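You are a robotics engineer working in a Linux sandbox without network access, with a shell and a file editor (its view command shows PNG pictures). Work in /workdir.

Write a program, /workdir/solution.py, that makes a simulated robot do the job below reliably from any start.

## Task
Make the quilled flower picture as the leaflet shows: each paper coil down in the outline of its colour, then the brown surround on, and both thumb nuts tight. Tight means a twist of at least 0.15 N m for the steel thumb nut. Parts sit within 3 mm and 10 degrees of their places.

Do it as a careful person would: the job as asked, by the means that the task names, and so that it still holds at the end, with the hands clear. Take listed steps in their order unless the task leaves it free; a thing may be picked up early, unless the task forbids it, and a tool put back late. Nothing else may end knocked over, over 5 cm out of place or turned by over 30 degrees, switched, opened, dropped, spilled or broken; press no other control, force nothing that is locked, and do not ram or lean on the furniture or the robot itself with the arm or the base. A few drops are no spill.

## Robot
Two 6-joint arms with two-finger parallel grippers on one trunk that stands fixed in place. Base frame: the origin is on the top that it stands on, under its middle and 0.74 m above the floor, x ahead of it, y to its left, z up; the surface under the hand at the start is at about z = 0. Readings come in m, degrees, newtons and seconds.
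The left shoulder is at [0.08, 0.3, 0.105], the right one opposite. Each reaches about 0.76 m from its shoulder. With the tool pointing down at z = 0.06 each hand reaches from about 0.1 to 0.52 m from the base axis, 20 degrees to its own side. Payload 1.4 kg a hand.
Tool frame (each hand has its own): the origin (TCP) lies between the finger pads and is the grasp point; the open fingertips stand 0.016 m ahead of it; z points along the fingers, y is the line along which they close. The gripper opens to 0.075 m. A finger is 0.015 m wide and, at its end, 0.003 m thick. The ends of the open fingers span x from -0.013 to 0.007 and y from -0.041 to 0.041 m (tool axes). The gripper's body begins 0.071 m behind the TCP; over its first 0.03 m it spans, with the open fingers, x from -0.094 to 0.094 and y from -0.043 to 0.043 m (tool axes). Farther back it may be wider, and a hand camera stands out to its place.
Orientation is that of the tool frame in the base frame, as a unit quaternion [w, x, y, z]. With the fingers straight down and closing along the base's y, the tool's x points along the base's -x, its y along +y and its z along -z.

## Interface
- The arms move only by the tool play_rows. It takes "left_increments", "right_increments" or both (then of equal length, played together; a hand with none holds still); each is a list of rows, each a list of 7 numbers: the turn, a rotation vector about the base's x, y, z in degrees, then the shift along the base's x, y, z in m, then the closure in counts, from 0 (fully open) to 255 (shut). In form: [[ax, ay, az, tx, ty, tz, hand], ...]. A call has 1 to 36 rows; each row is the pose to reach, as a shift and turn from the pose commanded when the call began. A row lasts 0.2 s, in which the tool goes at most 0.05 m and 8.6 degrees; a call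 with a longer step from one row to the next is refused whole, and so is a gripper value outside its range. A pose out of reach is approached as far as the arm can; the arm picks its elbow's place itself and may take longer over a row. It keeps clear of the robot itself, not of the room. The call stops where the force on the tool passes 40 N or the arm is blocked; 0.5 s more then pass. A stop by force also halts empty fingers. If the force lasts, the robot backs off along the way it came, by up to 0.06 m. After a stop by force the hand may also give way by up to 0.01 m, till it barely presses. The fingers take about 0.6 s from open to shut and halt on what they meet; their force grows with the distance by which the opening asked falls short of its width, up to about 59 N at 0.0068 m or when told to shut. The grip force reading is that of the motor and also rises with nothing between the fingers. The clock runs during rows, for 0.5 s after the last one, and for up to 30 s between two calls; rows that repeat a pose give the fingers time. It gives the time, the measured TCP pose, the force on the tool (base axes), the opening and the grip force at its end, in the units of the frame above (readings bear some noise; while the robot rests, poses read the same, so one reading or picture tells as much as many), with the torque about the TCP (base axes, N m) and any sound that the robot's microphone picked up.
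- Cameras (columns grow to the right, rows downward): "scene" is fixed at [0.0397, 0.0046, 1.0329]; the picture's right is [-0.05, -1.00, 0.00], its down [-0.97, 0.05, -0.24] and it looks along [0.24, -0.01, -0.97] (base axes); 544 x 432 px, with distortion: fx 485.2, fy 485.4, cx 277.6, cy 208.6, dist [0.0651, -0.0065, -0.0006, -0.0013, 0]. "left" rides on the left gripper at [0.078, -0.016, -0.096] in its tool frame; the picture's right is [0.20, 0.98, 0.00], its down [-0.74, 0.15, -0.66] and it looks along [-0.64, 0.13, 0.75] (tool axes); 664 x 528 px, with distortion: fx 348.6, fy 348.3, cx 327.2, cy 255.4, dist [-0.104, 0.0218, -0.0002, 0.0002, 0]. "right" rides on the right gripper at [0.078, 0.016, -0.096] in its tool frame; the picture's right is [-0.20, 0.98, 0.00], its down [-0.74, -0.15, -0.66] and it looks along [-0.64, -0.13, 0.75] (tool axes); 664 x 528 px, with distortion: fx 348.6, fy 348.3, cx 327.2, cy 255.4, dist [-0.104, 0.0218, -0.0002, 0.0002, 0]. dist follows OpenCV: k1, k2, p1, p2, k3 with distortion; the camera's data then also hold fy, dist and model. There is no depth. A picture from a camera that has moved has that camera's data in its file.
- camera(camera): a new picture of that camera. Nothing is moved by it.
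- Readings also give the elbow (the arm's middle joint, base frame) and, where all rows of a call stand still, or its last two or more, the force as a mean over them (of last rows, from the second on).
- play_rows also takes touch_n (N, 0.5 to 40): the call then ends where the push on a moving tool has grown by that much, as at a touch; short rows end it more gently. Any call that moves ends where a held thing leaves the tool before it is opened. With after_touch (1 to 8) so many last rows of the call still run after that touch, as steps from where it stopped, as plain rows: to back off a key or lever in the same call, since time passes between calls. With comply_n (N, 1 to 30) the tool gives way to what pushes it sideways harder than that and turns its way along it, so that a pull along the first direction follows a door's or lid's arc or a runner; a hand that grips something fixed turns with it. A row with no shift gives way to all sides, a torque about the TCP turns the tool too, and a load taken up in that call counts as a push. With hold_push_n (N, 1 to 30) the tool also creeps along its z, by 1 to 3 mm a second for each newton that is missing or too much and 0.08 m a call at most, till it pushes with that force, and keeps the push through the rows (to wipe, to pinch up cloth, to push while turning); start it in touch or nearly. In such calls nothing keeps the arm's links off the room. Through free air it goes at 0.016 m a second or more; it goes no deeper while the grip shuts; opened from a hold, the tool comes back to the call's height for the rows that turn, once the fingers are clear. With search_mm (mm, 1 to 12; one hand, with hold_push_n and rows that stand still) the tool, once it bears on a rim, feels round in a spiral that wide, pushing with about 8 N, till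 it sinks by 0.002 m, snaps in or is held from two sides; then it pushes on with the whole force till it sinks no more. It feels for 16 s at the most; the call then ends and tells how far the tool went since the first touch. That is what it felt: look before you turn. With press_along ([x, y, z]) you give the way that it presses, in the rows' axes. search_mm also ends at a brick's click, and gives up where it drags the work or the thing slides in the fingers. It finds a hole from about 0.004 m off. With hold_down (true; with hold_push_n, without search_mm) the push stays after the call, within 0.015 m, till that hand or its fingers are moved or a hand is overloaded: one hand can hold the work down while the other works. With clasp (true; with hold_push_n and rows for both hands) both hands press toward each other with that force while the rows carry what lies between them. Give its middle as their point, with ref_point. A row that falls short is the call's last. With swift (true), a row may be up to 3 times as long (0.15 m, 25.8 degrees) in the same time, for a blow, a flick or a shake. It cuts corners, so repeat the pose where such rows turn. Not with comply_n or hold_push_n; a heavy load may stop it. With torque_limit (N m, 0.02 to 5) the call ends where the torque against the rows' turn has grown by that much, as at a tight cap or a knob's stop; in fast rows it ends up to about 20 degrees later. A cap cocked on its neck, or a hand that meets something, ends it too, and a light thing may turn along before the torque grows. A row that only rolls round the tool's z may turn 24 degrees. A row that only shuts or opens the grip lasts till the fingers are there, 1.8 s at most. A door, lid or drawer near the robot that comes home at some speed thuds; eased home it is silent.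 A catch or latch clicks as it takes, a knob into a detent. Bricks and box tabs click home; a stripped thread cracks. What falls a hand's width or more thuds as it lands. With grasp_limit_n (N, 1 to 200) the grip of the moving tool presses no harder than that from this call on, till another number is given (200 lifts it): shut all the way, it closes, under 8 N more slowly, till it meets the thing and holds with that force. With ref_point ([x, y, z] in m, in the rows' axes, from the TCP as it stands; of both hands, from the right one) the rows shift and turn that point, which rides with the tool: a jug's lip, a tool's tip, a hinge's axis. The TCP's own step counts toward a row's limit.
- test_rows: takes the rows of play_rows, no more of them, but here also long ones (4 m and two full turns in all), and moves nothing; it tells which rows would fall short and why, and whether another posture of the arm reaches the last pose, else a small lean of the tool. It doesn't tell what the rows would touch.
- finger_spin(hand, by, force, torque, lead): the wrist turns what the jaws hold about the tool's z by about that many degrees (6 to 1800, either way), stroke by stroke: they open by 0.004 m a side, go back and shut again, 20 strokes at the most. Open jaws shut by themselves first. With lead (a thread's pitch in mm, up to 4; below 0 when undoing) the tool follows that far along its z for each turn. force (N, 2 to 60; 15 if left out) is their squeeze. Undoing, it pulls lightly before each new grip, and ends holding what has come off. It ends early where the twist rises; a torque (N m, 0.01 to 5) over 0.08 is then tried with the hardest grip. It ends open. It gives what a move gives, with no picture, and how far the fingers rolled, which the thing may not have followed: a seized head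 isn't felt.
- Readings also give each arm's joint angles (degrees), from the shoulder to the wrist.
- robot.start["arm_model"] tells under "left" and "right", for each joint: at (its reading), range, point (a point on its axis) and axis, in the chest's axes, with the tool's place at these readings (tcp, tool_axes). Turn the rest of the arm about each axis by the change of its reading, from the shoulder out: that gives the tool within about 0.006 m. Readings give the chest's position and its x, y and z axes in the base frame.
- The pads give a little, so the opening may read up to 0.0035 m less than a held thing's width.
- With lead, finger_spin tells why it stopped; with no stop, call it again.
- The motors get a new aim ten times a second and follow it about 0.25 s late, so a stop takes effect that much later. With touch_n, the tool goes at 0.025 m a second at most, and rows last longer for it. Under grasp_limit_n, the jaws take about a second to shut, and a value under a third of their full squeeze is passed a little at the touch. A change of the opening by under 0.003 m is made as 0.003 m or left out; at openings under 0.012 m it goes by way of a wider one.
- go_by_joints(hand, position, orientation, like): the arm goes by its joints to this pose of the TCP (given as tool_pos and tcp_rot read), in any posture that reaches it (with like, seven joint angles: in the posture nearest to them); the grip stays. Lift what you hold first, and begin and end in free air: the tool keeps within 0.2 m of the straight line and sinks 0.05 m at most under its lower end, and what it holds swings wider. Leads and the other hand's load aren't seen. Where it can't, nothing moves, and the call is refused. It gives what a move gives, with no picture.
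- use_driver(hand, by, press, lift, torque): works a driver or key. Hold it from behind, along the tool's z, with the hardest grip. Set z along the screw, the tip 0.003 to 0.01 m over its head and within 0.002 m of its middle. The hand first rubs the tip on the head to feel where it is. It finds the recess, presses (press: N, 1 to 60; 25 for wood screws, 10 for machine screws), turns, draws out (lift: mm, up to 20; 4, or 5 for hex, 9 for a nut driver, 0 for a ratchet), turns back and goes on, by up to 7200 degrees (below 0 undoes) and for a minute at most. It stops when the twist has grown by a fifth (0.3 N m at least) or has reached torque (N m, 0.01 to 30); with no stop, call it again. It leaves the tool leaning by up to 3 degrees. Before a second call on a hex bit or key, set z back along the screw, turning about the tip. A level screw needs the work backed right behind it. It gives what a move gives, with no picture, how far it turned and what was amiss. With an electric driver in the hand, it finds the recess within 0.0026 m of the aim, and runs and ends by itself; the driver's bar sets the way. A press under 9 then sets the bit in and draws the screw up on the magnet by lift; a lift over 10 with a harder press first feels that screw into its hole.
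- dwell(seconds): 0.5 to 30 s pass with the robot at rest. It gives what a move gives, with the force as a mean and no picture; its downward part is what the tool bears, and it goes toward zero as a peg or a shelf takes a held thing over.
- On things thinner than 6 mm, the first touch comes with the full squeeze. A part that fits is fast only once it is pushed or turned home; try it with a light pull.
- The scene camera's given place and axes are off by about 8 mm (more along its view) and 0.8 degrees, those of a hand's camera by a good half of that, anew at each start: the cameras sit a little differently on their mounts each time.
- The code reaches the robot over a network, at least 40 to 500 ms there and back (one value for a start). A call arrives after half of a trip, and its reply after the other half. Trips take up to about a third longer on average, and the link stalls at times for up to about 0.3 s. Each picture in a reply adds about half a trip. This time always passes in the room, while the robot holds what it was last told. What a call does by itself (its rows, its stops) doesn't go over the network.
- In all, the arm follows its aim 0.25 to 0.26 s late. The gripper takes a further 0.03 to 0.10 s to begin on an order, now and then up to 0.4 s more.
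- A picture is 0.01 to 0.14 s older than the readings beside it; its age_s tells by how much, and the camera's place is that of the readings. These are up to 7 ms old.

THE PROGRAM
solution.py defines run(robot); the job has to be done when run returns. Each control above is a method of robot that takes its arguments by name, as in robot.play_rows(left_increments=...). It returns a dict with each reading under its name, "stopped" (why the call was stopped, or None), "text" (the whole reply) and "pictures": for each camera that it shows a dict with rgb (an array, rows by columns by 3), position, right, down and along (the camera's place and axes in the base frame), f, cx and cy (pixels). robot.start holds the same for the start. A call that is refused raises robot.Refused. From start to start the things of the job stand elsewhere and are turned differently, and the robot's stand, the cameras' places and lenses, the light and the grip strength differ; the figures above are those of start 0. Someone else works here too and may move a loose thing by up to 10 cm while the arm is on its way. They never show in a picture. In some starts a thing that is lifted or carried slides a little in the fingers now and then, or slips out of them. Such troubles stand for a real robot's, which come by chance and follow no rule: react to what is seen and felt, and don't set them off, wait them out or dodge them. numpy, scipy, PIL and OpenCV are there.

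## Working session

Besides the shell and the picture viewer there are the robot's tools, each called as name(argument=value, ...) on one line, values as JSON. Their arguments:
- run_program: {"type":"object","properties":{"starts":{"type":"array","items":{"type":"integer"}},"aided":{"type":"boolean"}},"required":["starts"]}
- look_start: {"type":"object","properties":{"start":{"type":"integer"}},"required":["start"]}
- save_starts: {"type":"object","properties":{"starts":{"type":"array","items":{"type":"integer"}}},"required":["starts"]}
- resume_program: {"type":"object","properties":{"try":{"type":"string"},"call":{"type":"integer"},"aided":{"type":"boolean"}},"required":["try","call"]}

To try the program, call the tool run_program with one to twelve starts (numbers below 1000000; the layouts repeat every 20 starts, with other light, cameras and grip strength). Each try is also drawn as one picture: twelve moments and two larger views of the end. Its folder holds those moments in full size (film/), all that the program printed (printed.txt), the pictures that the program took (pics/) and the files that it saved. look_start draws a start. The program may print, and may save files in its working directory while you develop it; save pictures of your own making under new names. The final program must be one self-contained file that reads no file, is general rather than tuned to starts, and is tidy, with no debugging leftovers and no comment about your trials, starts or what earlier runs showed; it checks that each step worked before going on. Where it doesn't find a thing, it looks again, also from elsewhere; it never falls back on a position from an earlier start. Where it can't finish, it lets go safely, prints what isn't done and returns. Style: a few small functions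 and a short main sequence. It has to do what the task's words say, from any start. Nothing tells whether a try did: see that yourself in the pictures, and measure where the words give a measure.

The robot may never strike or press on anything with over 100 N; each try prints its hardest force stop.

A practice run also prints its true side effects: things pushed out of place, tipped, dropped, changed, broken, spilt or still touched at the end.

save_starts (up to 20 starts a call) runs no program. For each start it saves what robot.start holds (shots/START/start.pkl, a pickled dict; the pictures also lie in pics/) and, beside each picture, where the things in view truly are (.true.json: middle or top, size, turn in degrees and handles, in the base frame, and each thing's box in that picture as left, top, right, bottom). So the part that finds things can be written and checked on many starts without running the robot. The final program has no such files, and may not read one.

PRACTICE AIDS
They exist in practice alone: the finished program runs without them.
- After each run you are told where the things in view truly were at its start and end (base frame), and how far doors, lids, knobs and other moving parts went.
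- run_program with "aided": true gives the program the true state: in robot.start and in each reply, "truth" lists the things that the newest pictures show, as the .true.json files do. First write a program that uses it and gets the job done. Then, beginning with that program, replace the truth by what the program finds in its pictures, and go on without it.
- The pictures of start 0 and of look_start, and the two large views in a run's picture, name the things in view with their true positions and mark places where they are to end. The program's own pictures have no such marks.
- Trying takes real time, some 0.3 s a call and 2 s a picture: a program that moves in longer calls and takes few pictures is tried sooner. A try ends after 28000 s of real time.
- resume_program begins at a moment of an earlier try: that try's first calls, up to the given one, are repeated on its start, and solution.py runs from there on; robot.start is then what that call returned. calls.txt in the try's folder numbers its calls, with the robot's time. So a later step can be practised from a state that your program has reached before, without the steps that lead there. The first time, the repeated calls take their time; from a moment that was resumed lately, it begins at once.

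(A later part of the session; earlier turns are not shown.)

```bash
cd /workdir && cat src/g_acts.py
```

```text
# ---------------------------------------------------------------- carrying parts

def approach(bench, thing, goal):
    """Looks at a thing from above, plans the next move, and checks from just over the thing where it lies."""
    for _ in range(2):
        bench.observe(bench.go_see(thing.pose[:3, 3], 60), thing)
        move = plan(bench, thing, goal)
        arm, opening = bench.take(move.arm), move.width + PLAY
        depth = thing.corners[:, 2].max() + 4 - carried(move.tool, finger(1, opening))[:, 2].min()
        arm.travel(move.tool @ pose(depth / move.tool[2, 2] * Z), bench.ground(), opening)
        fit = fit_again(bench.look(arm), thing.shape, thing.pose, bench.ground(thing))
        note("  close", fit.score, gap(thing.pose, fit.pose))
        if fit.score > .8 * thing.shape.clear:
            shift, thing.pose = pose((fit.pose - thing.pose)[:3, 3]), fit.pose
            return move._replace(tool=shift @ move.tool)
    return move


def pick(bench, arm, thing, tool, width):
    """Grips a thing, and looks while it is held down, as its height is known then."""
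    arm.glide(tool, 6)
    if not near(arm.tool, tool, 1, 1):
        arm.glide(tool)
    thing.rough = True
    touch = raised(arm.tool, -2)
    arm.grip(thing.shape.force, width)
    arm.press(touch)
    before = arm.tool  # dev
    bench.look(arm)
    note("  gripped", gap(tool, arm.tool)[:3], gap(before, arm.tool)[:3])
    arm.load, thing.held = thing, inv(arm.tool) @ thing.pose


def square(thing):
    """Allows for the jaws, which centre an upright thing and set it square to them."""
    handle = thing.held @ pose(thing.shape.handle)
    roll = np.degrees(np.arctan(handle[1, 2] / handle[2, 2]))
    thing.held = nudge(handle, (0, -handle[1, 3], 0, roll, 0, 0)) @ pose(-thing.shape.handle)


def release(arm, play):
    """Opens the hand by a little and rises."""
    arm.load = None
    arm.open_to(arm.opening + play if arm.opening > 5 else FULL_OPENING / 2)
    arm.rise()


def lay_down(bench, thing, T):
    """Notes that a thing was let go at a pose and has tipped onto its nearest side."""
    fall = unit(np.cross(Z, T[:3, 2])) * (90 * round(slant(T) / 90) - slant(T))
    T = nudge(T, np.r_[0, 0, 0, fall])
    thing.pose, thing.rough = raised(T, -bench.ground(thing).clearance(T, thing.shape.corners)), True


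def let_go(bench):
    """After a setback: lowers what a hand still holds onto what lies under it, and opens the hand."""
    for arm in bench.arms:
        thing, arm.load = arm.load, None
        if thing is not None:
            points = np.vstack([carried(thing.held, thing.shape.corners), hand(arm.opening + 8)])
            drop = max(bench.ground(thing).clearance(arm.tool, points), 0)
            lay_down(bench, thing, arm.tool @ thing.held)
            if arm.opening > 5:
                arm.press(raised(arm.tool, -drop))
        if arm.closure == SHUT:
            release(arm, 8)
    return True


def set_down(bench, arm, goal):
    if goal is None:
        raise Setback("there is no room to put a part down")
    thing = arm.load
    tool = goal @ inv(thing.held)
    arm.travel(raised(tool, 10), bench.ground(thing))
    thing.pose = arm.tool @ thing.held
    bench.look(arm)
    arm.press(tool)
    lay_down(bench, thing, arm.tool @ thing.held)
    release(arm, PLAY + 1)


def fit_held(view, arm, shape, starts, shift, pitch=0):
    """Fits a gripped face; its shift is in doubt along the hand's heading, across that, and in height."""
    axes = np.kron(np.eye(2), about(Z, yaw_of(arm.tool))[:3, :3])
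    doubt = axes @ spread(shift, (pitch / 10, pitch, 20 if shape.round else 4))
    return best_fit(track_face(view, shape, start, doubt, 5) for start in starts)


def fit_carried(view, arm, shape, was):
    """Fits a part that may have slid down in the fingers or pitched between them."""
    slid = fit_held(view, arm, shape, [was], (0, .7, 2))
    if slid.score < .75:
        further = fit_held(view, arm, shape, raised(was, [-5, -10]), (0, .7, 2))
        slid = further if further.score > slid.score + .1 else slid
    pitches = np.outer([0] if slid.score > .75 else [0, 14, -14, 28, -28], np.r_[0, 0, 0, arm.tool[:3, 1]])
    pitched = fit_held(view, arm, shape, nudge(was, pitches), (3, 1, 0), 10)
    note("  in hand", slid.score, gap(was, slid.pose)[[2, 5]], "pitched", pitched.score, gap(was, pitched.pose)[:2], slant(inv(was) @ pitched.pose), arm.opening)
    return pitched if pitched.score > slid.score + .04 and slant(inv(was) @ pitched.pose) > 3.5 else slid


def in_hand(bench, arm, pinned=False):
    """Looks how the load lies between the fingers and tells whether that is as before.

    A picture can't tell its height, which is known only while it is pinned to the ground."""
    thing, was, handle = arm.load, arm.load.held, pose(arm.load.shape.handle)
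    thing.pose = arm.tool @ was
    view = bench.look(arm)
    if thing.shape is SURROUND:
        view.pose = arm.mount
        fit = fit_bar(view, was)
    else:
        view.hidden[:] = 0
        fit = (fit_held(view, arm, thing.shape, [arm.tool @ was], (1.5, .7, 0)) if pinned else
               fit_carried(view, arm, thing.shape, arm.tool @ was))
        pinned and note("  pinned", fit.score, gap(arm.tool @ was, fit.pose)[[0, 1, 5]])
        fit = fit._replace(pose=inv(arm.tool) @ fit.pose)
    if fit.score > .7 * thing.shape.clear:
        thing.held = fit.pose
    thing.pose = arm.tool @ thing.held
    return fit.score > .6 and near(thing.held @ handle, was @ handle, 2.5, 8)


def carry_to(bench, arm, path, feet):
    """Moves the load through poses on the panel, looks, and gives how far these of its points end off."""
    thing = arm.load

    def due():
        poses = bench.panel @ np.array(path)
        return poses @ about(Z, thing.shape.round * (yaw_of(thing.pose) - yaw_of(poses[-1])))

    arm.follow(due() @ inv(thing.held), 4)
    in_hand(bench, arm)
    off = carried(thing.pose, feet) - carried(due()[-1], feet)
    note("   off", path[-1][2, 3], off[0], off[len(off) // 2], arm.reply[arm.side + "_ft_force"])
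    return off


def lower_into(bench, arm, path, feet):
    """Lines the load up at the start of a path and lowers it along that; tells whether it went in.

    Each approach has a run-up, so that the joints' friction acts as it will on the way down."""
    run_up = nudge(path[0], gap(path[-1], path[0]) / 2)
    for tolerance in .6, .8, 1, np.inf:
        off = carry_to(bench, arm, [run_up, path[0]], feet)
        arm.adjust_trim()
        if norm(off[:, :2], axis=1).max() < tolerance:
            break
    off = carry_to(bench, arm, path[1:], feet)
    return max(*off[:, 2], *norm(off[:, :2], axis=1)) < arm.load.shape.slack


def seat(bench, arm, goal):
    """Lowers the load into its place and tells whether it went in; where it catches, the touch tells its height."""
    thing = arm.load
    feet, mouth = thing.shape.feet, goal[2, 3] - thing.shape.height / 2 + thing.shape.depth
    square(thing)
    in_hand(bench, arm, pinned=True)
    gripped, goal = thing.held, easiest(bench, arm, goal)
    arm.travel(raised(goal, thing.shape.depth + HOVER) @ inv(thing.held), bench.ground(thing))
    in_hand(bench, arm)
    for _ in range(3):
        if slant(inv(gripped) @ thing.held) > 10:
            break
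        if lower_into(bench, arm, raised(goal, [thing.shape.depth + 2.5, 0]), feet):
            return True
        error = mouth - .4 - carried(thing.pose, feet)[:, 2].max()
        note("  caught", error)
        thing.held = inv(arm.tool) @ along_ray(thing.pose, arm.tool @ arm.mount, np.clip(error, -4, 4))
    return False


def bring(bench, place):
    """Gets a loose coil or nut into its place, over as many moves as that takes; if it catches, grasps it anew."""
    thing = bench.find(place.colour, place.pose)
    for _ in range(6):
        _, arm, tool, width, goal, final = approach(bench, thing, place.pose)
        note(thing.colour, arm.side, "final" if final else "relay", thing.pose[:3, 3], round(slant(thing.pose)), "tilt", round(180 - slant(tool)))
        pick(bench, arm, thing, tool, width)
        if final:
            bench.tried.add(place)
            if attempt(seat, bench, arm, goal):
                return release(arm, 8)
            note("Setback: grasping anew")
            arm.grip(thing.shape.force, width)
            goal = best_set_down(bench, arm, thing, inv(thing.held), width, 0, goal[None])[1]
        set_down(bench, arm, goal)


def fill(bench, place):
    """Sees to it that a part sits in its place; tells whether one does."""
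    if place in bench.tried and bench.inspect(place):
        return True
    bring(bench, place)
    return bench.inspect(place)


# ---------------------------------------------------------------- the surround

FLIGHT = 40, 62


def surround_grasp(bench, surround):
    """The easiest grasp across a hole: the arm, the surround turned so that it is the first hole, grasp and home."""
    ground, options = bench.ground(surround), []
    for turn, heading, tilt, end in lattice((0, 180), (0, 180), (-10, 0, 10, 20), (0, 180)):
        start, home = surround.pose @ about(Z, turn), HOME @ about(Z, end)
        grasp = (pose(SURROUND.handle + (abs(tilt) / 10 - 3) * Z, heading * Z) @ DOWN @ about(Y, -tilt)
                 @ pose(-TIP * Z))
        tools = np.array([T @ lift @ grasp for T in (start, home) for lift in (np.eye(4), hung(*FLIGHT))])
        cost = .3 * abs(tilt) + norm(gap(start, home)[3:])
        options += [(cost + effort(arm, tools, ground, SURROUND.width + 8).sum(), arm, start, grasp, home)
                    for arm in bench.arms]
    cost, *best = min(options, key=lambda option: option[0])
    if cost == np.inf:
        raise Setback("the surround can't be grasped")
    return best


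def take_surround(bench, surround):
    """Grips the surround; gives the arm and the pose where it belongs."""
    arm, surround.pose, grasp, home = surround_grasp(bench, surround)
    note(arm.side, gap(DOWN, grasp))
    bench.take(arm).travel(raised(surround.pose, 20) @ grasp, bench.ground(), SURROUND.width + 14)
    if fit_bar(bench.look(arm), surround.pose).score < .45:
        bench.things.remove(surround)
        raise Setback("the surround is not where it was")
    pick(bench, arm, surround, surround.pose @ grasp, SURROUND.width)
    square(surround)
    return arm, home


def hung(first, second):
    """The shift and tilt that lift the surround's two holes by these heights."""
    tilt = np.degrees((first - second) / np.ptp(STUDS[:, 1]))
    return pose(((first + second) / 2 - 6) * Z, tilt * X) @ pose(6 * Z)


def fly(arm, *stations):
    """Carries the surround over these poses, so high that it clears the studs even if it sags."""
    tools = [pose((*T[:2, 3], HOME[2, 3]), yaw_of(T) * Z) @ hung(*FLIGHT) @ inv(arm.load.held) for T in stations]
    arm.follow([raised(arm.tool, (tools[0] - arm.tool)[2, 3]), *tools], 12)


def wiggled(above, below, shift, turn):
    """A path of the surround between two poses that sways to all sides and about its first hole."""
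    t, hole = np.linspace(0, 1, 36), pose(SURROUND.handle)
    sway = np.column_stack([shift * np.sin(4 * t), shift * np.cos(4 * t), 0 * t, 0 * t, 0 * t, turn + 0 * t])
    straight = nudge(above, np.outer(t, gap(above, below)))
    return nudge(straight @ hole, np.sin(10 * np.pi * t)[:, None] * sway) @ inv(hole)


def thread_surround(bench, arm, home):
    """Lowers the hole in the hand over its stud, then the other hole, then both over the studs' shoulders."""
    for station in arm.load.pose, home:
        fly(arm, station)
        if not in_hand(bench, arm):
            raise Setback("the surround has slid in the fingers")
    arm.glide(home @ hung(31, 38) @ inv(arm.load.held))
    shifts = pose(at_height([(0, 0), (0, 0), (1.2, 0), (-1.2, 0), (0, 1), (0, -1)], 0))
    stages = ((shifts @ home)[:, None] @ np.array([hung(27, 34), hung(17, 28)]),
              [wiggled(home @ hung(17, 27.5), home @ hung(15, 15), 1, turn) for turn in (1.2, 1.2, 1.8, 1.8)],
              [wiggled(home @ hung(14.5, 14.5), home @ hung(3, 3), shift, 1.2) for shift in (2, 2, 3, 3)])
    for paths, feet in zip(stages, (SURROUND.feet[:1], SURROUND.feet[1:], SURROUND.feet)):
        if not any(lower_into(bench, arm, path, feet) for path in paths):
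            raise Setback("the surround keeps catching")
    arm.press(bench.panel @ home @ hung(-1, -1) @ inv(arm.load.held))
    arm.load.pose = bench.panel @ home
    release(arm, 9)


def put_back(arm, home):
    """Lays the surround on its rack, to be grasped anew."""
    rack = RACK @ about(Z, yaw_of(home))
    fly(arm, arm.tool @ arm.load.held, rack)
    arm.follow([rack @ hung(*heights) @ inv(arm.load.held) for heights in ((18, 24), (3, 3))], (12, 4))
    arm.load.pose = rack
    release(arm, 9)


def surround_sits(bench, surround):
    bench.observe(bench.go_see(surround.pose[:3, 3], 150), surround)
    return any(near(surround.pose, bench.panel @ HOME @ about(Z, end), 2.5, 1.5) for end in (0, 180))


def lay_surround(bench):
    surround = bench.find("brown", HOME)
    if surround_sits(bench, surround):
        return True
    arm, home = take_surround(bench, surround)
    try:
        thread_surround(bench, arm, home)
    except Setback:
        arm.grip(SURROUND.force, SURROUND.width)
        put_back(arm, home)
        raise
    return surround_sits(bench, surround)


# ---------------------------------------------------------------- the nuts

TWIST, STROKES = .25, 24


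def stroke(arm, nut):
    """Upright tool poses that turn a nut clockwise over the wrist's range and lean on it a little."""
    out = nut[:3, 3] - arm.root[:3, 3]
    yaws = np.degrees(np.arctan2(out[1], out[0])) + np.linspace(80, -80, 23)
    return pose(nut[:3, 3] - 4 * Z, np.outer(yaws, Z)) @ DOWN @ pose((1, 0, -TIP))


def tighten(bench, place):
    """Turns a nut in strokes until it is down on the surround and has twice held against the twist."""
    ground, opening, stops = bench.ground(bench.placed[place]), NUT.width + 8, 0
    arm = bench.take(min(bench.arms, key=lambda arm: effort(arm, stroke(arm, place.pose), ground, opening).max()))
    arm.travel(raised(stroke(arm, place.pose)[0], 15), ground, opening)
    nut = place.pose
    for _ in range(STROKES):
        seen = fit_place(bench.look(arm), NUT, bench.panel @ place.pose)[0]
        nut = nut if seen is None else seen
        tools = stroke(arm, nut)
        if not near(arm.tool, tools[0], 1.5, 5):
            arm.glide(tools[0], 5)
        arm.grip(NUT.force, NUT.width)
        stops = 0 if arm.play(arm.solve(tools[1:])[0], torque_limit=TWIST) else stops + 1
        note("  turned", nut[2, 3], stops, gap(tools[-1], arm.tool)[[0, 1, 2, 5]], arm.reply[arm.side + "_ft_force"], arm.reply[arm.side + "_ft_torque"][2])
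        if stops >= 2 and nut[2, 3] < SURROUND_TOP + NUT.height / 2 + 2.5:
            release(arm, 9)
            return True
        arm.open_to(opening)
        arm.follow(tools[np.abs(gap(tools, arm.tool)[:, 5]).argmin()::-1], 8)
        arm.adjust_trim()
    arm.rise()
    return False


def fasten(bench, place):
    return fill(bench, place) and tighten(bench, place)


# ---------------------------------------------------------------- the job

def persist(bench, step, *arguments, tries=6):
    """Repeats a step until it tells that it has worked."""
    return any(attempt(let_go, bench) and attempt(step, bench, *arguments) for _ in range(tries))


def get_ready(bench):
    """Measures the room and the hands; where the scene camera is of no use, the hands look round in its stead."""
    if bench.camera is not None:
        bench.measure_scene_camera()
        bench.take_stock([bench.scene()])
    if not all(bench.calibrate(arm) for arm in bench.arms):
        return False
    if bench.camera is None:
        bench.take_stock(list(bench.sweep()))
    return True


def withdraw(bench):
    bench.take()
    return True


def missing_coils(bench):
    """Checks each coil, puts it right if need be, and names those that are not in place."""
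    return [f"a {place.colour} coil" for place in FLOWER if not persist(bench, fill, place, tries=3)]


def make_picture(bench):
    """Does the steps in the leaflet's order and gives what is left undone."""
    if not persist(bench, get_ready, tries=3):
        return ["everything, as the hands can't find their bearings"]
    for place in FLOWER:
        persist(bench, fill, place, tries=12)
    missing = missing_coils(bench)
    if missing:
        return missing + ["the surround", "the nuts"]
    if not persist(bench, lay_surround):
        return ["the surround", "the nuts"]
    loose = ["a nut" for place in NUTS if not persist(bench, fasten, place)]
    return missing_coils(bench) + loose


def run(robot):
    undone, tried = ["everything"], set()
    for _ in range(3):
        try:
            bench = Bench(robot, tried)
            undone = make_picture(bench)
            persist(bench, withdraw)
        except (Setback, Lost, ValueError) as trouble:
            print("Setback:", trouble)
        if not undone:
            break
    print(f"Not done: {', '.join(undone)}." if undone else "The picture is finished.")
```

```bash
cd /workdir && cat t107.py && cat src/b_vision.py && grep -n "PANEL_MARKS\|GRID_MARKS" -A6 src/d_things.py | head -80
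```

```text
import pickle,numpy as np, sys, replay, io, contextlib
np.set_printoptions(suppress=True,precision=1,linewidth=200)
f=sys.argv[1]; lo,hi=int(sys.argv[2]),int(sys.argv[3])
m=replay.load(f+'/solution.py'); r=replay.Replay(f,hi); rows=[]; keep={}
look=m.Bench.look; loc=m.Arm.locate_camera; st={}
def lc(self,*a):
    st['w']=loc(self,*a); return st['w']
m.Arm.locate_camera=lc
def lk(self,arm):
    before=self.panel.copy()
    if r.i>=lo: keep[r.i+1]=m._plain(self); keep[r.i+1]=pickle.dumps(keep[r.i+1])
    v=look(self,arm)
    if r.i>=lo:
        fit=m.track_thing(v,m.in_sight(m.PANEL_MARKS,v,self.ground(),220),before,m.spread((.5,.5,0),(0,0,.3)),2,v.log[...,2],3)
        rows.append(f"{r.i} {arm.side[0]} {int(st['w'])} {m.gap(np.eye(4),self.panel)[[0,1,5]]} {fit.found.sum()} {fit.found.mean():.2f} {fit.score:.2f}")
    return v
m.Bench.look=lk
try:
    with contextlib.redirect_stdout(io.StringIO()): m.run(r)
except replay.Done: pass
for i in range(0,len(rows),3): print(' | '.join(x.ljust(44) for x in rows[i:i+3]))
pickle.dump(keep,open('pk/look_%s.pkl'%f.split('/')[-1],'wb'))
# ---------------------------------------------------------------- pictures

HUES = dict(red=(340, 369, .6), pink=(8, 45, .16), purple=(41, 100, .35), blue=(110, 162, .3), teal=(162, 205, .35),
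            green=(205, 260, .35), yellow=(260, 303, .68), orange=(300, 340, .66))
BOARD_CHROMA, SURROUND_REDNESS = np.array([.2, -.16]), .27
FLATTEST_VIEW = 55


def sample(image, pixels):
    if not pixels.size:
        return np.zeros(pixels.shape[:-1] + image.shape[2:])
    flat = np.ascontiguousarray(pixels, np.float32).reshape(-1, pixels.shape[-2], 2)
    found = cv2.remap(image, flat, None, cv2.INTER_LINEAR, borderMode=cv2.BORDER_REPLICATE)
    return found.reshape(pixels.shape[:-1] + image.shape[2:])


def disc(diameter):
    return cv2.getStructuringElement(cv2.MORPH_ELLIPSE, (int(diameter) | 1,) * 2)


class View:
    """A picture, its camera's pose, and a mask of what the hand hides in it."""

    def __init__(self, picture, tint=(0, 0)):
        self.rgb = np.asarray(picture["rgb"], np.float32)
        self.log = np.log(self.rgb + 20)
        self.grey = np.log(self.rgb.mean(2) + 10)
        self.pose = frame(1000 * np.array(picture["position"]), picture["right"], picture["down"], picture["along"])
        self.focal = np.array([picture["f"], picture.get("fy", picture["f"])])
        self.middle = np.array([picture["cx"], picture["cy"]])
        self.distortion = np.array(picture.get("dist", np.zeros(5)), float)
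        self.hidden = np.zeros(self.grey.shape, np.uint8)
        soft = np.log(cv2.GaussianBlur(self.rgb, (0, 0), .7) + 8)
        self.tint = np.asarray(tint, np.float32)
        self.chroma = soft[..., ::2] - soft[..., 1:2] - self.tint

    @cached_property
    def redness(self):
        excess = self.rgb[..., 0] + 8 - np.exp(SURROUND_REDNESS + self.tint[0]) * (self.rgb[..., 1] + 8)
        return cv2.GaussianBlur(excess, (0, 0), 1) / 50

    @cached_property
    def edges(self):
        slopes = np.concatenate([cv2.Sobel(self.log, -1, 1, 0), cv2.Sobel(self.log, -1, 0, 1)], -1)
        return np.log(norm(slopes, axis=-1) + .25)

    @cached_property
    def vividness(self):
        """The strength of each pixel's colour, allowing for glare."""
        return (norm(self.chroma, axis=-1) * np.interp(self.grey, (4.5, 5.2), (1, 1.25))).astype(np.float32)

    def project(self, points, camera=None):
        local = carried(inv(self.pose if camera is None else camera), points)
        flat = np.clip(local[..., :2] / np.maximum(local[..., 2:], 1), -4, 4)
        k1, k2, p1, p2, k3 = self.distortion
        r2 = np.minimum((flat * flat).sum(-1, keepdims=True), 2.5)
        bent = flat * (1 + r2 * (k1 + r2 * (k2 + r2 * k3)) + 2 * (flat * (p2, p1)).sum(-1, keepdims=True))
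        return (bent + r2 * (p2, p1)) * self.focal + self.middle

    def rays(self, pixels):
        flat = cv2.undistortPoints(((np.asarray(pixels, float) - self.middle) / self.focal).reshape(-1, 1, 2),
                                   np.eye(3), self.distortion)
        return at_height(flat[:, 0], 1) @ self.pose[:3, :3].T

    def on_level(self, pixels, z):
        rays = self.rays(pixels)
        return self.pose[:3, 3] + rays * ((z - self.pose[2, 3]) / np.minimum(rays[:, 2], -1e-3))[:, None]

    def scale(self, point):
        """Pixels per mm at a point."""
        return self.focal[0] / max((point - self.pose[:3, 3]) @ self.pose[:3, 2], 40)

    def sees(self, points, border=5):
        pixels = self.project(points)
        inside = ((pixels > border) & (pixels < np.array(self.grey.shape[::-1]) - border)).all(-1)
        return inside & (sample(self.hidden, pixels) == 0)

    def shows_plainly(self, points):
        """Whether all these points are in sight, and from well above."""
        steep = unit(self.pose[:3, 3] - points)[:, 2] > np.cos(np.radians(FLATTEST_VIEW))
        return (self.sees(points) & steep).all()

    def cover(self, mask, points, margin):
        """Paints the convex hull of the points into a mask."""
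        hull = cv2.convexHull(np.round(self.project(points)).astype(np.int32))
        cv2.fillConvexPoly(mask, hull, 1)
        cv2.polylines(mask, [hull], True, 1, max(1, int(2 * margin)))

    def white(self, points):
        chroma, grey = (sample(image, self.project(points)) for image in (self.chroma, self.grey))
        return self.sees(points) & (norm(chroma, axis=-1) < .15) & (grey > 4.8)

    def coloured(self, colour, enough=1.0):
        """A mask of a colour; HUES gives its range of hue and its least strength."""
        low, high, least = np.minimum(HUES[colour], (np.inf, np.inf, enough))
        hue = cv2.phase(*cv2.split(self.chroma), angleInDegrees=True)
        strong = self.vividness > least + np.interp(self.grey, (3.4, 4.5), (.3, 0))
        return (((hue - low) % 360 < high - low) & strong & (self.hidden == 0)).astype(np.uint8)


def blobs(mask, thinnest):
    """The pixels of each patch of a mask, without specks and lines."""
    mask = cv2.morphologyEx(mask, cv2.MORPH_CLOSE, disc(thinnest))
    count, labels = cv2.connectedComponents(cv2.morphologyEx(mask, cv2.MORPH_OPEN, disc(thinnest)))
    return [np.argwhere(labels == i)[:, ::-1] for i in range(1, count)]


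# ---------------------------------------------------------------- fitting models to pictures

def spread(shift, turn):
    return np.diag(np.r_[np.broadcast_to(shift, 3), np.broadcast_to(turn, 3)].astype(float))


def settle(misses, start, doubt, guess=None, rounds=6, soft=2.0):
    """Robust Gauss-Newton on poses near their starts; doubt is a root of the prior covariance.

    Gives the poses, their steps from the start in units of doubt, those steps' covariance and the cost."""
    step = np.zeros(start.shape[:-2] + (6,)) if guess is None else guess
    probes = np.vstack([np.zeros(6), .01 * np.eye(6)])
    for _ in range(rounds):
        miss = misses(nudge(start[..., None, :, :], (step[..., None, :] + probes) @ np.swapaxes(doubt, -1, -2)))
        slope = (miss[..., 1:, :] - miss[..., :1, :]) / .01
        weighted = slope / (1 + (miss[..., :1, :] / soft) ** 2)
        covariance = inv(weighted @ np.swapaxes(slope, -1, -2) + np.eye(6))
        step = step - (covariance @ (weighted @ miss[..., 0, :, None] + step[..., None]))[..., 0]
    best = nudge(start, (doubt @ step[..., None])[..., 0])
    cost = soft ** 2 * np.log1p((misses(best) / soft) ** 2).sum(-1) + (step ** 2).sum(-1)
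    return best, step, covariance, cost


def profiles(image, pixels, kinds, reach):
    """How well each mark matches the picture at a row of offsets across it."""
    normal = unit(pixels[1] - pixels[0])[:, ::-1] * (-1, 1)
    flank = ((pixels[2] - pixels[0]) * normal).sum(1)
    normal *= np.where(flank < 0, -1, 1)[:, None]
    offsets = np.arange(-2 * round(reach), 2 * round(reach) + 1) / 2
    across = offsets + np.multiply.outer([-1, 0, 1], np.abs(flank) + 1)[..., None]
    values = sample(image, pixels[0][:, None] + across[..., None] * normal[:, None])
    match = (values * kinds.T[..., None]).sum(0)
    return normal, offsets, match, match - np.abs(kinds[:, 1:2] * (values[0] - values[2])) / 2


def best_shift(normal, offsets, strength):
    """The picture shift under which most marks find their like."""
    ticks = np.arange(-offsets[-1], offsets[-1] + .1, max(1, offsets[-1] / 14))
    shifts = lattice(ticks, ticks)
    shifts = shifts[norm(shifts, axis=1) <= offsets[-1]]
    table = cv2.GaussianBlur(np.clip(strength, 0, .4), (0, 1), 1 + offsets[-1] / 6)
    columns = np.round(2 * (shifts @ normal.T + offsets[-1])).astype(int)
    return shifts[table[np.arange(len(normal)), columns].sum(1).argmax()]


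Fit = namedtuple("Fit", "pose covariance found score")


def track(image, project, marks, start, doubt, reach, window=3):
    """Fits a pose so that project(pose, points) lays the marks onto the picture's edges and lines."""
    best, step, rows = start, None, np.arange(len(marks))
    for stage, span in enumerate((reach + window, window, 3, 2)):
        pixels = np.stack([project(best, marks[:, i]) for i in range(3)])
        normal, offsets, match, strength = profiles(image, pixels, marks[:, 3], span)
        expected = normal @ best_shift(normal, offsets, strength) if stage == 0 else np.zeros(len(marks))
        near = np.abs(offsets - expected[:, None]) <= min(window, span)
        peak = np.clip(np.where(near, match, -9).argmax(1), 1, len(offsets) - 2)
        before, top, after = (match[rows, peak + i] for i in (-1, 0, 1))
        offset = offsets[peak] + np.clip((after - before) / (4 * (2 * top - before - after) + 1e-6), -.5, .5)
        found = (strength[rows, peak] > .07) & (top >= np.maximum(before, after))
        weight = found / (.3 * np.sqrt(max(1, found.sum() / 80)) * (2.5, 1.5, 1, 1)[stage])
        aim = pixels[0] + offset[:, None] * normal
        best, step, covariance, _ = settle(lambda T: ((project(T, marks[:, 0]) - aim) * normal).sum(-1) * weight,
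                                           start, doubt, step, 3, weight.max() * (2.5, 1, .6, .5)[stage] + 1e-6)
    pixels = np.stack([project(best, marks[:, i]) for i in range(3)])
    found &= np.abs(((pixels[0] - aim) * normal).sum(-1)) < .8
    match = profiles(image, pixels, marks[:, 3], 0)[2]
    return Fit(best, doubt @ covariance @ doubt.T, found, np.tanh(match / .25).mean())


def track_thing(view, marks, start, doubt, reach, image=None, window=2):
    """Fits the pose of a thing by those of its marks that are in sight."""
    seen = view.sees(carried(start, marks[:, 0]))
    if seen.sum() < 25:
        return Fit(start, doubt @ doubt.T, np.zeros(1, bool), 0.0)
    return track(view.grey if image is None else image, lambda T, points: view.project(carried(T, points)),
                 marks[seen], start, doubt, reach * view.scale(start[:3, 3]), window)


def track_face(view, shape, start, doubt, reach):
    """Fits the face that is in sight; a spiral also matches a turn off, so several reaches are tried."""
    side = np.sign(start[:3, 2] @ (view.pose[:3, 3] - start[:3, 3]))
    image = view.edges if shape is NUT else view.grey
    return best_fit(track_thing(view, shape.face(side), start, doubt, share * reach, image) for share in (0, .4, 1))


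def best_fit(fits):
    return max(fits, key=lambda fit: fit.score)


def find_flower(view):
    """The camera's pose in the world from the flower's coloured patches, or None."""
    patches = []
    for colour in HUES:
        for blob in blobs(view.coloured(colour, .45), 4 * view.scale(np.zeros(3)) + 1):
            spot = view.on_level(blob.mean(0), RIM_TOP)[0]
            if 60 < len(blob) / view.scale(spot) ** 2 < 1100:
                patches += [(spot[:2] - place.pose[:2, 3], place.pose[:3, 3] - 5 * Z, blob.mean(0))
                            for place in FLOWER if place.colour == colour]
    if not patches:
        return None
    origins, places, pixels = map(np.array, zip(*patches))
    agree = max(norm(origins[:, None] - origins, axis=2) < 20, key=sum)
    if agree.sum() < 6:
        return None
    start = pose(-np.r_[np.median(origins[agree], 0), 0]) @ view.pose
    noise = view.scale(np.r_[origins[agree][0], PANEL_TOP])

    def misses(T):
        return (view.project(places[agree], T) - pixels[agree]).reshape(T.shape[:-2] + (-1,)) / noise

    return settle(misses, start, spread(25, 4))[0]
```

```bash
cd /workdir && cat src/d_things.py && cat rim.py && cat t110.py
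```

```text
# ---------------------------------------------------------------- finding the parts

class Thing:
    """A part; rough until a hand has seen it close. While it is carried, held is its pose in the tool."""

    def __init__(self, colour, T, rough=True):
        self.colour, self.shape, self.pose, self.rough, self.held = colour, SHAPES[colour], T, rough, None

    @property
    def corners(self):
        return carried(self.pose, self.shape.corners)

    @property
    def upright(self):
        return slant(self.pose) < 50


FLIP = about(X, 180)
LEANS = pose(turn=at_height(np.vstack([12 * COMPASS[::4], 25 * COMPASS[::2]]), 0))


def resting(shape, T, level):
    """The poses lowered until the shape stands on a level."""
    return raised(T, level - carried(T, shape.corners)[..., 2].min(-1))


def along_ray(T, camera, rise):
    """T moved up or down so that it stays where it is in the camera's picture."""
    ray = (camera - T)[:3, 3]
    return pose(ray * rise / ray[2]) @ T


def fit_outline(view, shape, blob, unknown, ground):
    """Distinct resting poses whose silhouettes fit a blob, each with its misfit and doubt, the best first."""
    extent = (blob @ COMPASS.T).max(0) + .3
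    may_go_on = sample(cv2.dilate(unknown, disc(7)), blob[(blob @ COMPASS.T).argmax(0)]) > 0
    middle = (blob.min(0) + blob.max(0)) / 2
    spot = ground.hit(view, middle, shape.height / 2)
    noise = .4 + .25 * view.scale(spot)

    def misses(T):
        over = (view.project(carried(T, shape.corners)) @ COMPASS.T).max(-2) - extent
        return over * np.where(over > 0, np.where(may_go_on, .15, .6), 1) / noise

    yaws = about(Z, np.arange(0, 360, 30))
    turns = np.vstack([yaws[:1 if shape.round else 12], yaws @ about(X, 90) @ about(Z, 2 * shape.belly)])
    levels = np.unique(ground.height(spot + at_height(lattice((-14, 0, 14), (-14, 0, 14)), 0)))
    starts = np.vstack([resting(shape, pose(view.on_level(middle, level + 10)[0]) @ turns, level) for level in levels])
    options = []
    for penalty, sink, lean in ((0, .3, .7), (30, 4, 20))[:len(levels)]:
        poses, _, _, costs = settle(misses, starts, spread((8, 8, sink), (lean, lean, 20)), rounds=7, soft=3)
        sunk = ground.clearance(poses, .6 * shape.corners) - .2 * shape.height
        costs += penalty + np.minimum((sunk / (2 + sink)) ** 2, 30)
        for _ in range(3):
            best = poses[costs.argmin()]
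            options.append((costs.min(), best, spread((1, 1, sink), (lean / 2, lean / 2, 3))))
            costs[norm(carried(poses, shape.corners)[:, :, None] - carried(best, shape.corners), axis=3)
                  .min(2).max(1) < 2.5] = np.inf
    return sorted((option for option in options if option[0] < np.inf), key=lambda option: option[0])


def fit_spiral(view, shape, T, doubt, reach):
    """Fits a coil's face both ways up, as given and flipped; the way its spiral runs tells which is right."""
    starts = T @ about(Z, shape.twists[::2 if shape.round else 1])
    return [best_fit(track_face(view, shape, start, doubt, reach) for start in way) for way in (starts, starts @ FLIP)]


def fit_coil(view, shape, blob, unknown, ground, top=Z):
    """A blob's best pose and its misfit; where the spiral doesn't tell, the upper face is the one nearer to top."""
    options, judged = fit_outline(view, shape, blob, unknown, ground), []
    for cost, T, doubt in options:
        T = T if T[:3, 2] @ top > 0 else T @ FLIP
        if view.scale(T[:3, 3]) > 1 and cost < options[0][0] + 100:
            facing = np.clip((abs(T[:3, 2] @ unit(view.pose[:3, 3] - T[:3, 3])) - .2) / .3, 0, 1)
            given, flipped = fit_spiral(view, shape, T, doubt, 2.5)
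            fit = flipped if flipped.score > max(.15 + .85 * given.score, .3) else given
            cost -= 250 * facing * (fit.score - .3)
            T = fit.pose if fit.score > .3 else T
        judged.append((cost, T))
    return min(judged, key=lambda option: option[0])


def nut_faces(view, ground, centre, radius):
    """Places near a centre where a grey disc with a black hole lies, the clearest first."""
    xs, ys = (np.arange(-r - 12, r + 12, 1.5) + c for c, r in zip(centre[:2], np.broadcast_to(radius, 2)))
    points = at_height(lattice(xs, ys), centre[2]).reshape(len(xs), len(ys), 3)
    pixels = view.project(points)
    grey, tinge = sample(view.grey, pixels), norm(sample(view.chroma, pixels), axis=-1)
    ring = np.round(5.2 * COMPASS[::2]).astype(int)
    greys, tinges = (np.array([np.roll(image, step, (0, 1)) for step in ring]) for image in (grey, tinge))
    score = (np.minimum(np.sort(greys, 0)[1] - cv2.blur(grey, (2, 2)), .7) - 2 * greys.std(0)
             - 2 * np.maximum(tinges.mean(0) - .15, 0) - 2 * np.maximum(np.median(grey) - .35 - greys.mean(0), 0))
    score = cv2.GaussianBlur(score, (0, 0), .6) - .02 * grey + .1
    peaks = (score == cv2.dilate(score, disc(15))) & (score > .25) & view.sees(points)
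    return [ground.hit(view, pixels[i, j], NUT.height) - NUT.height / 2 * Z
            for i, j in sorted(np.argwhere(peaks), key=lambda peak: -score[tuple(peak)])]


def fit_nut(view, ground, was):
    """The pose of a nut that lies flat or leans about where it was, or None."""
    spots = sorted(nut_faces(view, ground, was[:3, 3] + 7 * Z, 25), key=lambda spot: norm(spot - was[:3, 3]))
    for start in pose(spots + [was[:3, 3]]):
        fit = track_face(view, NUT, start, spread((3, 3, 0), 0), 8)
        if fit.score < .8:
            leaning = best_fit(track_face(view, NUT, start @ lean, spread(3, (10, 10, 0)), 8) for lean in LEANS)
            fit = best_fit([fit, leaning]) if slant(leaning.pose) > 8 else fit
        if fit.score > NUT.clear and ground.clearance(fit.pose, .5 * NUT.corners) > -3:
            return fit.pose
    return None


def fit_again(view, shape, T, ground):
    """Refits a face near a pose; what lies about flat on the ground is taken to lie just so."""
    flat = pose(T[:3, 3], yaw_of(T) * Z)
    height = ground.clearance(flat, .7 * shape.corners) - .15 * shape.height
    if slant(T) < 7 and abs(height) < 3.5:
        return track_face(view, shape, raised(flat, -height), spread((2, 2, 0), (0, 0, 4)), 5)
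    return track_face(view, shape, T, spread((2, 2, .7), (1, 1, 4)), 5)


def fit_place(view, shape, home):
    """The pose of a nut on its stud or a coil in its outline, or None; and whether it sits as it should."""
    if shape is NUT:
        fit = best_fit(track_face(view, NUT, raised(home, -sunk), spread((.3, .3, 2), 0), 2) for sunk in (0, 3, 6))
        return (fit.pose, True) if fit.score > NUT.clear else (None, False)
    askew = np.vstack([resting(shape, home @ LEANS, PANEL_TOP), raised(home, [shape.depth])])
    for starts in home[None], askew, home[None] @ FLIP:
        starts = (starts[:, None] @ about(Z, shape.twists[::2 if shape.round else 1])).reshape(-1, 4, 4)
        fit = best_fit(track_face(view, shape, start, spread(3, (6, 6, 15)), 5) for start in starts)
        if fit.score > shape.clear:
            face = carried(fit.pose, np.sign(fit.pose[2, 2]) * shape.height / 2 * Z[None])
            aside = apart(pose(view.on_level(view.project(face), home[2, 3] + shape.height / 2)[0]), home)
            down = aside < 2.2 and fit.pose[2, 3] < home[2, 3] + 4.5
            rest = resting(shape, fit.pose, RIM_TOP if off_level(fit.pose) < 6.5 and not down else PANEL_TOP)
            return along_ray(fit.pose, view.pose, (rest - fit.pose)[2, 3]), down and slant(fit.pose) < 6.5
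    return None, False


def track_surround(view, start, doubt, reach, from_y=-np.inf):
    """Fits the surround's silhouette, which is redder than all that lies round it."""
    eye, marks = (inv(start) @ view.pose)[:2, 3], []
    for polygon in PANEL, WINDOW[::-1]:
        for a, b in zip(polygon, np.roll(polygon, -1, 0)):
            if min(a[1], b[1]) > from_y:
                wall_shows = np.linalg.det([b - a, eye - a]) < 0
                marks.append(edge(at_height([a, b], -6 if wall_shows else 6), STEP, 3, flank=.5))
    return track_thing(view, np.vstack(marks), start, doubt, reach, view.redness, 3)


def fit_surround(view, ground, was):
    """The surround's pose, or None; where it lies about flat on what is under it, it is taken to lie just so."""
    doubt, shifts = spread(4, 1.5), pose(lattice((-7, 0, 7), (-7, 0, 7), [0]))
    fit = best_fit(track_surround(view, start, doubt, 5) for start in shifts @ was)
    turns = pose(turn=lattice(*[np.arange(-7.5, 8, 2.5)] * 2, [0])) @ about(Z, yaw_of(was))
    starts = (pose(lattice(was[0, 3:], was[1, 3:], np.arange(22, 60, 6)))[:, None] @ turns).reshape(-1, 4, 4)
    starts = starts[np.abs(ground.clearance(starts, SURROUND.corners) - 10) < 15]
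    fit = best_fit([fit] + [track_surround(view, start, doubt, 12) for start in starts])
    fit = track_surround(view, fit.pose, doubt, 2)
    flat = pose(fit.pose[:3, 3], yaw_of(fit.pose) * Z)
    height = ground.clearance(flat, SURROUND.corners)
    if abs(height) < 3.5 and slant(fit.pose) < 2.5:
        fit = track_surround(view, raised(flat, -height), spread((1, 1, 0), (0, 0, .5)), 2)
    note("surround", fit.found.mean(), fit.score, gap(np.eye(4), fit.pose))
    return fit.pose if fit.found.mean() > .4 else None


def fit_bar(view, was):
    """Fits the surround from close by: its place by the first hole, its turn about that hole by its silhouette.

    Only a clear tilt counts."""
    hole = track_thing(view, dark_disc(STUDS[0], 3.8, 6), was, spread((1.5, .7, 0), 0), 12)
    start, pivot = hole.pose if hole.score > .7 else was, pose(SURROUND.handle + 6 * Z)
    turns = start[:3, :3]
    swivel = np.pad(np.vstack([np.radians(np.cross(turns @ pivot[:3, 3], turns, axis=0)), turns]), ((0, 0), (3, 0)))
    tilts = start @ pivot @ pose(turn=lattice(*[np.arange(-12, 13, 3)] * 2, [0])) @ inv(pivot)
    tilted = max((track_surround(view, T, 2 * swivel, 2) for T in tilts),
                 key=lambda fit: fit.score - .05 * (slant(inv(start) @ fit.pose) > 2.5))
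    tilted = track_surround(view, tilted.pose, 2 * swivel, 1)
    if tilted.score > .45 and slant(inv(start) @ tilted.pose) > 1.8:
        start = tilted.pose
    fit = track_surround(view, start, swivel * (np.arange(6) == 5) / 2, 3, from_y=0)
    note("  bar", hole.score, fit.found.mean(), tilted.score, gap(was @ pivot, fit.pose @ pivot)[:2], gap(was, fit.pose)[3:].round(2).tolist())
    return fit._replace(score=max(hole.score, tilted.score))


def find_surround(view):
    """The surround's pose from a picture of the whole bench, or None."""
    cells = at_height(lattice(np.arange(-320, 320, 4), np.arange(-560, 560, 4)), 30).reshape(160, -1, 3)
    redness = sample(view.chroma, view.project(cells))[..., 0] - SURROUND_REDNESS
    redness = (np.where(redness < .25, redness.clip(-.06, .06), -.06) * view.sees(cells)).astype(np.float32)
    yaws, matches = np.arange(-90, 90, 3), []
    for turn in about(Z, yaws):
        local = np.abs(at_height(lattice(*[np.arange(-172, 173, 4)] * 2), 0) @ turn[:3, :2]).reshape(87, 87, 2)
        wood, band = ((local < PANEL[2] + wide).all(2) & (local > WINDOW[2] - wide).any(2) for wide in (0, 12))
        matches.append(cv2.filter2D(redness, -1, wood / wood.sum() - (band & ~wood) / (band & ~wood).sum()))
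    k, i, j = np.unravel_index(np.argmax(matches), np.shape(matches))
    fit = track_surround(view, pose(cells[i, j], yaws[k] * Z), spread((4, 4, 1), (.3, .3, 2)), 5)
    return fit.pose if matches[k][i, j] > .03 and fit.found.mean() > .3 else None
def nut_edges():
    """A nut's edges: points, the way they run, and the normals of the two faces that meet there."""
    out, along = at_height(COMPASS, 0), at_height(COMPASS[:, ::-1] * (-1, 1), 0)
    up = np.tile(Z, (len(out), 1))
    rings = [(12.2 * out + TOP * Z, along, out, up), (12.2 * out + UNDER * Z, along, out, -up), (COLLAR * out - 7 * Z, along, -up, -up)]
    holes = [((3.2 * out + 7 * side * Z)[::2], along[::2], side * up[::2], side * up[::2]) for side in (1, -1)]
    knurl = [(12.2 * out + z * Z, up, out, out) for z in (0, 4)]
    return np.hstack(rings + holes + knurl)
TOP,UNDER,COLLAR=7,-3,7

def grain(view):
    """The way that the edges run at each pixel, as a complex number of twice their angle; vivid things are left out."""
    slope = cv2.Sobel(view.grey, -1, 1, 0) + 1j * cv2.Sobel(view.grey, -1, 0, 1)
    doubled = -slope ** 2
    parts = cv2.GaussianBlur(np.dstack([doubled.real, doubled.imag, np.abs(doubled)]), (0, 0), BLUR)
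    return parts[..., :2] / (parts[..., 2:] + SOFT) * (view.vividness < .6)[..., None]
BLUR,SOFT=1.,.1

def rim_scores(view, field, T):
    points, runs, *normals = nut_edges()
    eyes = (inv(T) @ view.pose)[:, None, :3, 3] - points
    shown = np.max([(eyes * normal).sum(-1) for normal in normals], 0) > 0
    pixels, ahead = (view.project(carried(T, points + step * runs)) for step in (0, .2))
    x, y = np.moveaxis(unit(ahead - pixels), -1, 0)
    match = (sample(field, pixels) * np.dstack([x * x - y * y, 2 * x * y])).sum(-1)
    return (match * shown).sum(1) / shown.sum(1)

def nut_on_rim(view, ground, centre, radius, debug=None):
    field = grain(view).astype(np.float32)
    xs, ys = (np.arange(-r, r, 4.) + c for c, r in zip(centre[:2], np.broadcast_to(radius, 2)))
    spots = at_height(lattice(xs, ys), 0).reshape(len(xs), len(ys), 3)
    spots[..., 2] = ground.height(spots) + NUT.width / 2
    size = round(20 * view.scale(view.on_level(view.middle * (1, .5), 25)[0]))
    mixed = cv2.blur(norm(field, axis=-1), (size, size)) - norm(cv2.blur(field, (size, size)), axis=-1)
    busy = sample(mixed, view.project(spots)) * view.shows_plainly(spots + 10 * np.vstack([AXES, -AXES])[:, None, None]).all(0) * (spots[..., 2] < 60)
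    peaks = (busy == cv2.dilate(busy, disc(5))) & (busy > .05)
    best = 0, None
    for spot in spots[peaks][np.argsort(-busy[peaks])[:10]]:
        T = pose(spot, 90 * Y)
        for shift, turn in (np.arange(-8, 9, 2), np.arange(0, 360, 20)), (np.arange(-1.5, 1.6, .5), np.arange(-15, 16, 3)):
            poses = nudge(T, lattice(shift, shift, [0], [0], [0], turn))
            scores = rim_scores(view, field, poses)
            T = poses[scores.argmax()]
        if debug is not None: debug.append((scores.max(), T, sample(mixed, view.project(spot[None]))[0]))
        best = max(best, (scores.max(), T), key=lambda found: found[0])
    return best
def _sp(self, points):
    steep = unit(self.pose[:3, 3] - points)[..., 2] > np.cos(np.radians(FLATTEST_VIEW))
    return self.sees(points) & steep
View.shows_plainly=_sp
from t109 import *
import time
exec(open('rim.py').read(),vars(m))
g=b.ground(); ims=[]; t0=time.time(); seen=set()
for k in keep[:36]:
    v=view(k); d=[]; m.nut_on_rim(v,g,m.WORK_AREA.mean(0),np.ptp(m.WORK_AREA,axis=0)/2,d)
    near=[x for x in d if np.linalg.norm(x[1][:3,3]-P)<15]; far=[x for x in d if np.linalg.norm(x[1][:3,3]-P)>=15]
    s=f"{k[0]} n{len(d)} "
    if v.sees(P[None]).all(): s+=f"vis{int(v.shows_plainly(P[None])[0])} "
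    if near:
        x=max(near,key=lambda x:x[0]); s+=f"TRUE {x[0]:.2f} busy {x[2]:.2f} {x[1][:3,3]} ax {np.degrees(np.arctan2(x[1][1,2],x[1][0,2])):.0f} "
        u=v.project(P[None])[0]; sc=v.scale(P)*40; M=np.array([[400/sc,0,200-u[0]*400/sc],[0,400/sc,200-u[1]*400/sc]])
        a=cv2.warpAffine(v.rgb,M,(400,400),flags=cv2.INTER_CUBIC).clip(0,255).astype(np.uint8)
        for p in v.project(m.carried(x[1],m.nut_edges()[0][:80]))@M[:,:2].T+M[:,2]: cv2.circle(a,tuple(int(z) for z in p),2,(255,0,0),-1)
        ims.append(a)
    if far: x=max(far,key=lambda x:x[0]); s+=f"false {x[0]:.2f} busy {x[2]:.2f} {x[1][:3,3].round()}"
    print(s)
print(time.time()-t0); cv2.imwrite('v/a.png',np.hstack(ims[:4])[...,::-1])
```

```bash
cd /workdir && cat replay.py | head -70; cat dev.py | head -80; ls tries | tail -12; cat t109.py; grep -n "PANEL_MARKS" -B12 -A4 src/a_geometry.py | head -60
```

```text
import pickle, numpy as np, cv2, glob, sys, importlib.util
class Done(BaseException): pass
class Replay:
    replay=True
    class Refused(Exception): pass
    def __init__(self, folder, stop=10**9):
        self.folder=folder; self.entries=pickle.load(open(folder+'/log.pkl','rb')); self.i=0; self.stop=stop
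        files=sorted((f for f in glob.glob(folder+'/pics/*.png') if '/000_' not in f),key=lambda f:int(f.split('/')[-1].split('_')[0]))
        files=files[len(files)-sum(e[0]=='camera' for e in self.entries):] if not glob.glob(folder+'/pics/000_*') else files
        self.files=dict(zip([i for i,e in enumerate(self.entries) if e[0]=='camera'],files))
        self.start=self.reply(0)
    def reply(self,i):
        r=self.entries[i][2]
        if isinstance(r,str): raise self.Refused(r)
        r=dict(r)
        if r.get('pictures') and (i or glob.glob(self.folder+'/pics/000_*')):
            r['pictures']={k:dict(p,rgb=cv2.imread(self.files[i] if i else f'{self.folder}/pics/000_{k}.png')[...,::-1]) for k,p in r['pictures'].items()}
        return r
    def __getattr__(self,name):
        def call(**kw):
            self.i+=1
            if self.i>=len(self.entries) or self.i>self.stop: raise Done()
            n,k,_=self.entries[self.i]
            if n!=name or k.get('camera')!=kw.get('camera'): print('DIVERGED at',self.i,n,name); raise Done()
            return self.reply(self.i)
        return call
def load(path):
    spec=importlib.util.spec_from_file_location('prog',path); m=importlib.util.module_from_spec(spec); spec.loader.exec_module(m); return m
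def upto(folder,stop,path=None,quiet=True):
    """replays and returns (module, frames at the moment of call stop+1)"""
    m=load(path or folder+'/solution.py'); r=Replay(folder,stop)
    import io,contextlib
    try:
        with contextlib.redirect_stdout(io.StringIO() if quiet else sys.stdout): m.run(r)
    except Done as e:
        tb=e.__traceback__; frames={}
        while tb: frames[tb.tb_frame.f_code.co_name]=tb.tb_frame.f_locals; tb=tb.tb_next
        return m,frames
    return m,None


# ======== development wrapper
import pickle as _pickle, time as _time, traceback as _tb, builtins as _bi, zlib as _zlib, base64 as _b64, io as _io
_run = run
STATE = None


class _Proxy:
    def __init__(self, robot):
        self.shown = 0
        self._r, self.start, self.Refused = robot, robot.start, robot.Refused
        self.log = [("start", {}, self._strip(robot.start))]

    def _strip(self, r):
        r = dict(r)
        if r.get("pictures"):
            r["pictures"] = {k: {a: b for a, b in p.items() if a != "rgb"} for k, p in r["pictures"].items()}
        return r

    def __getattr__(self, name):
        def call(**kw):
            try:
                r = getattr(self._r, name)(**kw)
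            except self.Refused as e:
                self.log.append((name, kw, str(e)))
                raise
            self.log.append((name, kw, self._strip(r)))
            return r
        return call


_NOTES = []


def note(*words):
    _NOTES.append(" ".join([f"[{len(_P.log) - 1}]"] + [str(np.round(w, 1) if isinstance(w, np.ndarray) else round(float(w), 2) if isinstance(w, (float, np.floating)) else w) for w in words]))
    if str(words[0]).startswith("Setback") and _P.shown < 8:
        _P.shown += 1
        _bi.print(_NOTES[-1][:110])


def print(*words):
    note(*words)
    if not str(words[0]).startswith("Setback"):
        _bi.print(_NOTES[-1])


def _plain(o):
    if isinstance(o, Place):
        return ("#", (FLOWER + NUTS).index(o))
    if isinstance(o, dict):
        return {_plain(k): _plain(v) for k, v in o.items()}
    if isinstance(o, set):
        return {_plain(k) for k in o}
    if isinstance(o, (Bench, Arm, Thing, Ground)):
        return ("@", type(o).__name__, {k: _plain(v) for k, v in vars(o).items() if k not in ("robot", "shape", "reply")})
    return [_plain(v) for v in o] if isinstance(o, list) else o


def _live(o, robot):
    if isinstance(o, tuple) and len(o) == 2 and isinstance(o[0], str) and o[0] == "#":
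        return (FLOWER + NUTS)[o[1]]
    if isinstance(o, dict):
        return {_live(k, robot): _live(v, robot) for k, v in o.items()}
    if isinstance(o, set):
        return {_live(k, robot) for k in o}
    if isinstance(o, tuple) and len(o) == 3 and isinstance(o[0], str) and o[0] == "@":
        x = object.__new__(globals()[o[1]])
        vars(x).update({k: _live(v, robot) for k, v in o[2].items()}, robot=robot, reply=robot.start)
        if o[1] == "Thing":
            x.shape = SHAPES[x.colour]
        return x
    return [_live(v, robot) for v in o] if isinstance(o, list) else o


def checkpoint(bench):
    if type(_P._r).__name__ != "Replay":
        open(f"ckpt_{len(_P.log) - 1}.txt", "w").write(_b64.b64encode(_zlib.compress(_pickle.dumps(_plain(bench)))).decode())

import pickle,numpy as np,cv2,replay
np.set_printoptions(suppress=True,precision=2,linewidth=200)
m=replay.load('solution.py'); m.note=lambda *a:None
keep,B=pickle.load(open('pk/side.pkl','rb'))
class R: start={}
b=m._live(B,R())
def view(k):
    i,fn,d,T,tint,h=k; v=m.View(dict(d,rgb=cv2.imread(fn)[...,::-1]),tint); v.pose=T; v.hidden=np.unpackbits(h).reshape(v.grey.shape).copy(); return v
P=np.array([202,73,28.5])
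if __name__=='__main__':
  ims=[]
  for k in keep[:70]:
    v=view(k)
    if v.sees(P[None],12).all() and v.scale(P)>.9:
        u=v.project(P[None])[0]; s=v.scale(P)*50
        M=np.array([[200/s,0,100-u[0]*200/s],[0,200/s,100-u[1]*200/s]])
        a=cv2.warpAffine(v.rgb,M,(200,200),flags=cv2.INTER_CUBIC).clip(0,255).astype(np.uint8); c=cv2.warpAffine(np.linalg.norm(v.chroma,axis=-1),M,(200,200)); e=cv2.warpAffine(v.edges,M,(200,200))
        cv2.putText(a,f'{k[0]} {v.scale(P):.1f}',(2,14),0,.5,(255,0,0))
        g=lambda x:np.repeat(x.clip(0,255).astype(np.uint8)[...,None],3,2)
        ims.append(np.vstack([a,g(c*800),g((e+1.4)*80)]))
  cv2.imwrite('v/a.png',np.hstack(ims[:8])[...,::-1]); print(len(ims))
225-          Place("teal", -24.3, -66.1, 90), Place("teal", -24.3, 66.1, 90)]
226-NUTS = [Place("steel", *stud, foot=STUD_TOP - NUT.depth) for stud in STUDS]
227-HOME, RACK = pose((0, 0, (PANEL_TOP + SURROUND_TOP) / 2)), pose((0, 265, BATTEN_TOP + 6))
228-STEMS = [((5, 0), (-85.5, 0)), ((-45, 0), (-28, 55)), ((-45, 0), (-28, -55))]
229-
230-
231-def rim_of(place, offset, z):
232-    return at_height(carried(place.pose, at_height(place.shape.rim(offset), 0))[:, :2], z)
233-
234-
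235-GRID = [((x, -385), (x, 385)) for x in range(-105, 196, 50)] + [((-105, y), (195, y)) for y in range(-375, 376, 50)]
236-GRID_MARKS = np.vstack([edge(at_height(np.array(line) - .4, BOARD_TOP), BRIGHT_LINE, 6.25, flank=.8) for line in GRID])
237:PANEL_MARKS = np.vstack([edge(closed(at_height(PANEL, PANEL_TOP)), STEP, 5)]
238-                        + [edge(at_height(np.array(line), PANEL_TOP), DARK_LINE, 4, flank=2) for line in STEMS]
239-                        + [edge(closed(rim_of(place, 3, RIM_TOP)), STEP, 3.5) for place in FLOWER])
240-
241-ls: cannot access 'tries': No such file or directory
```

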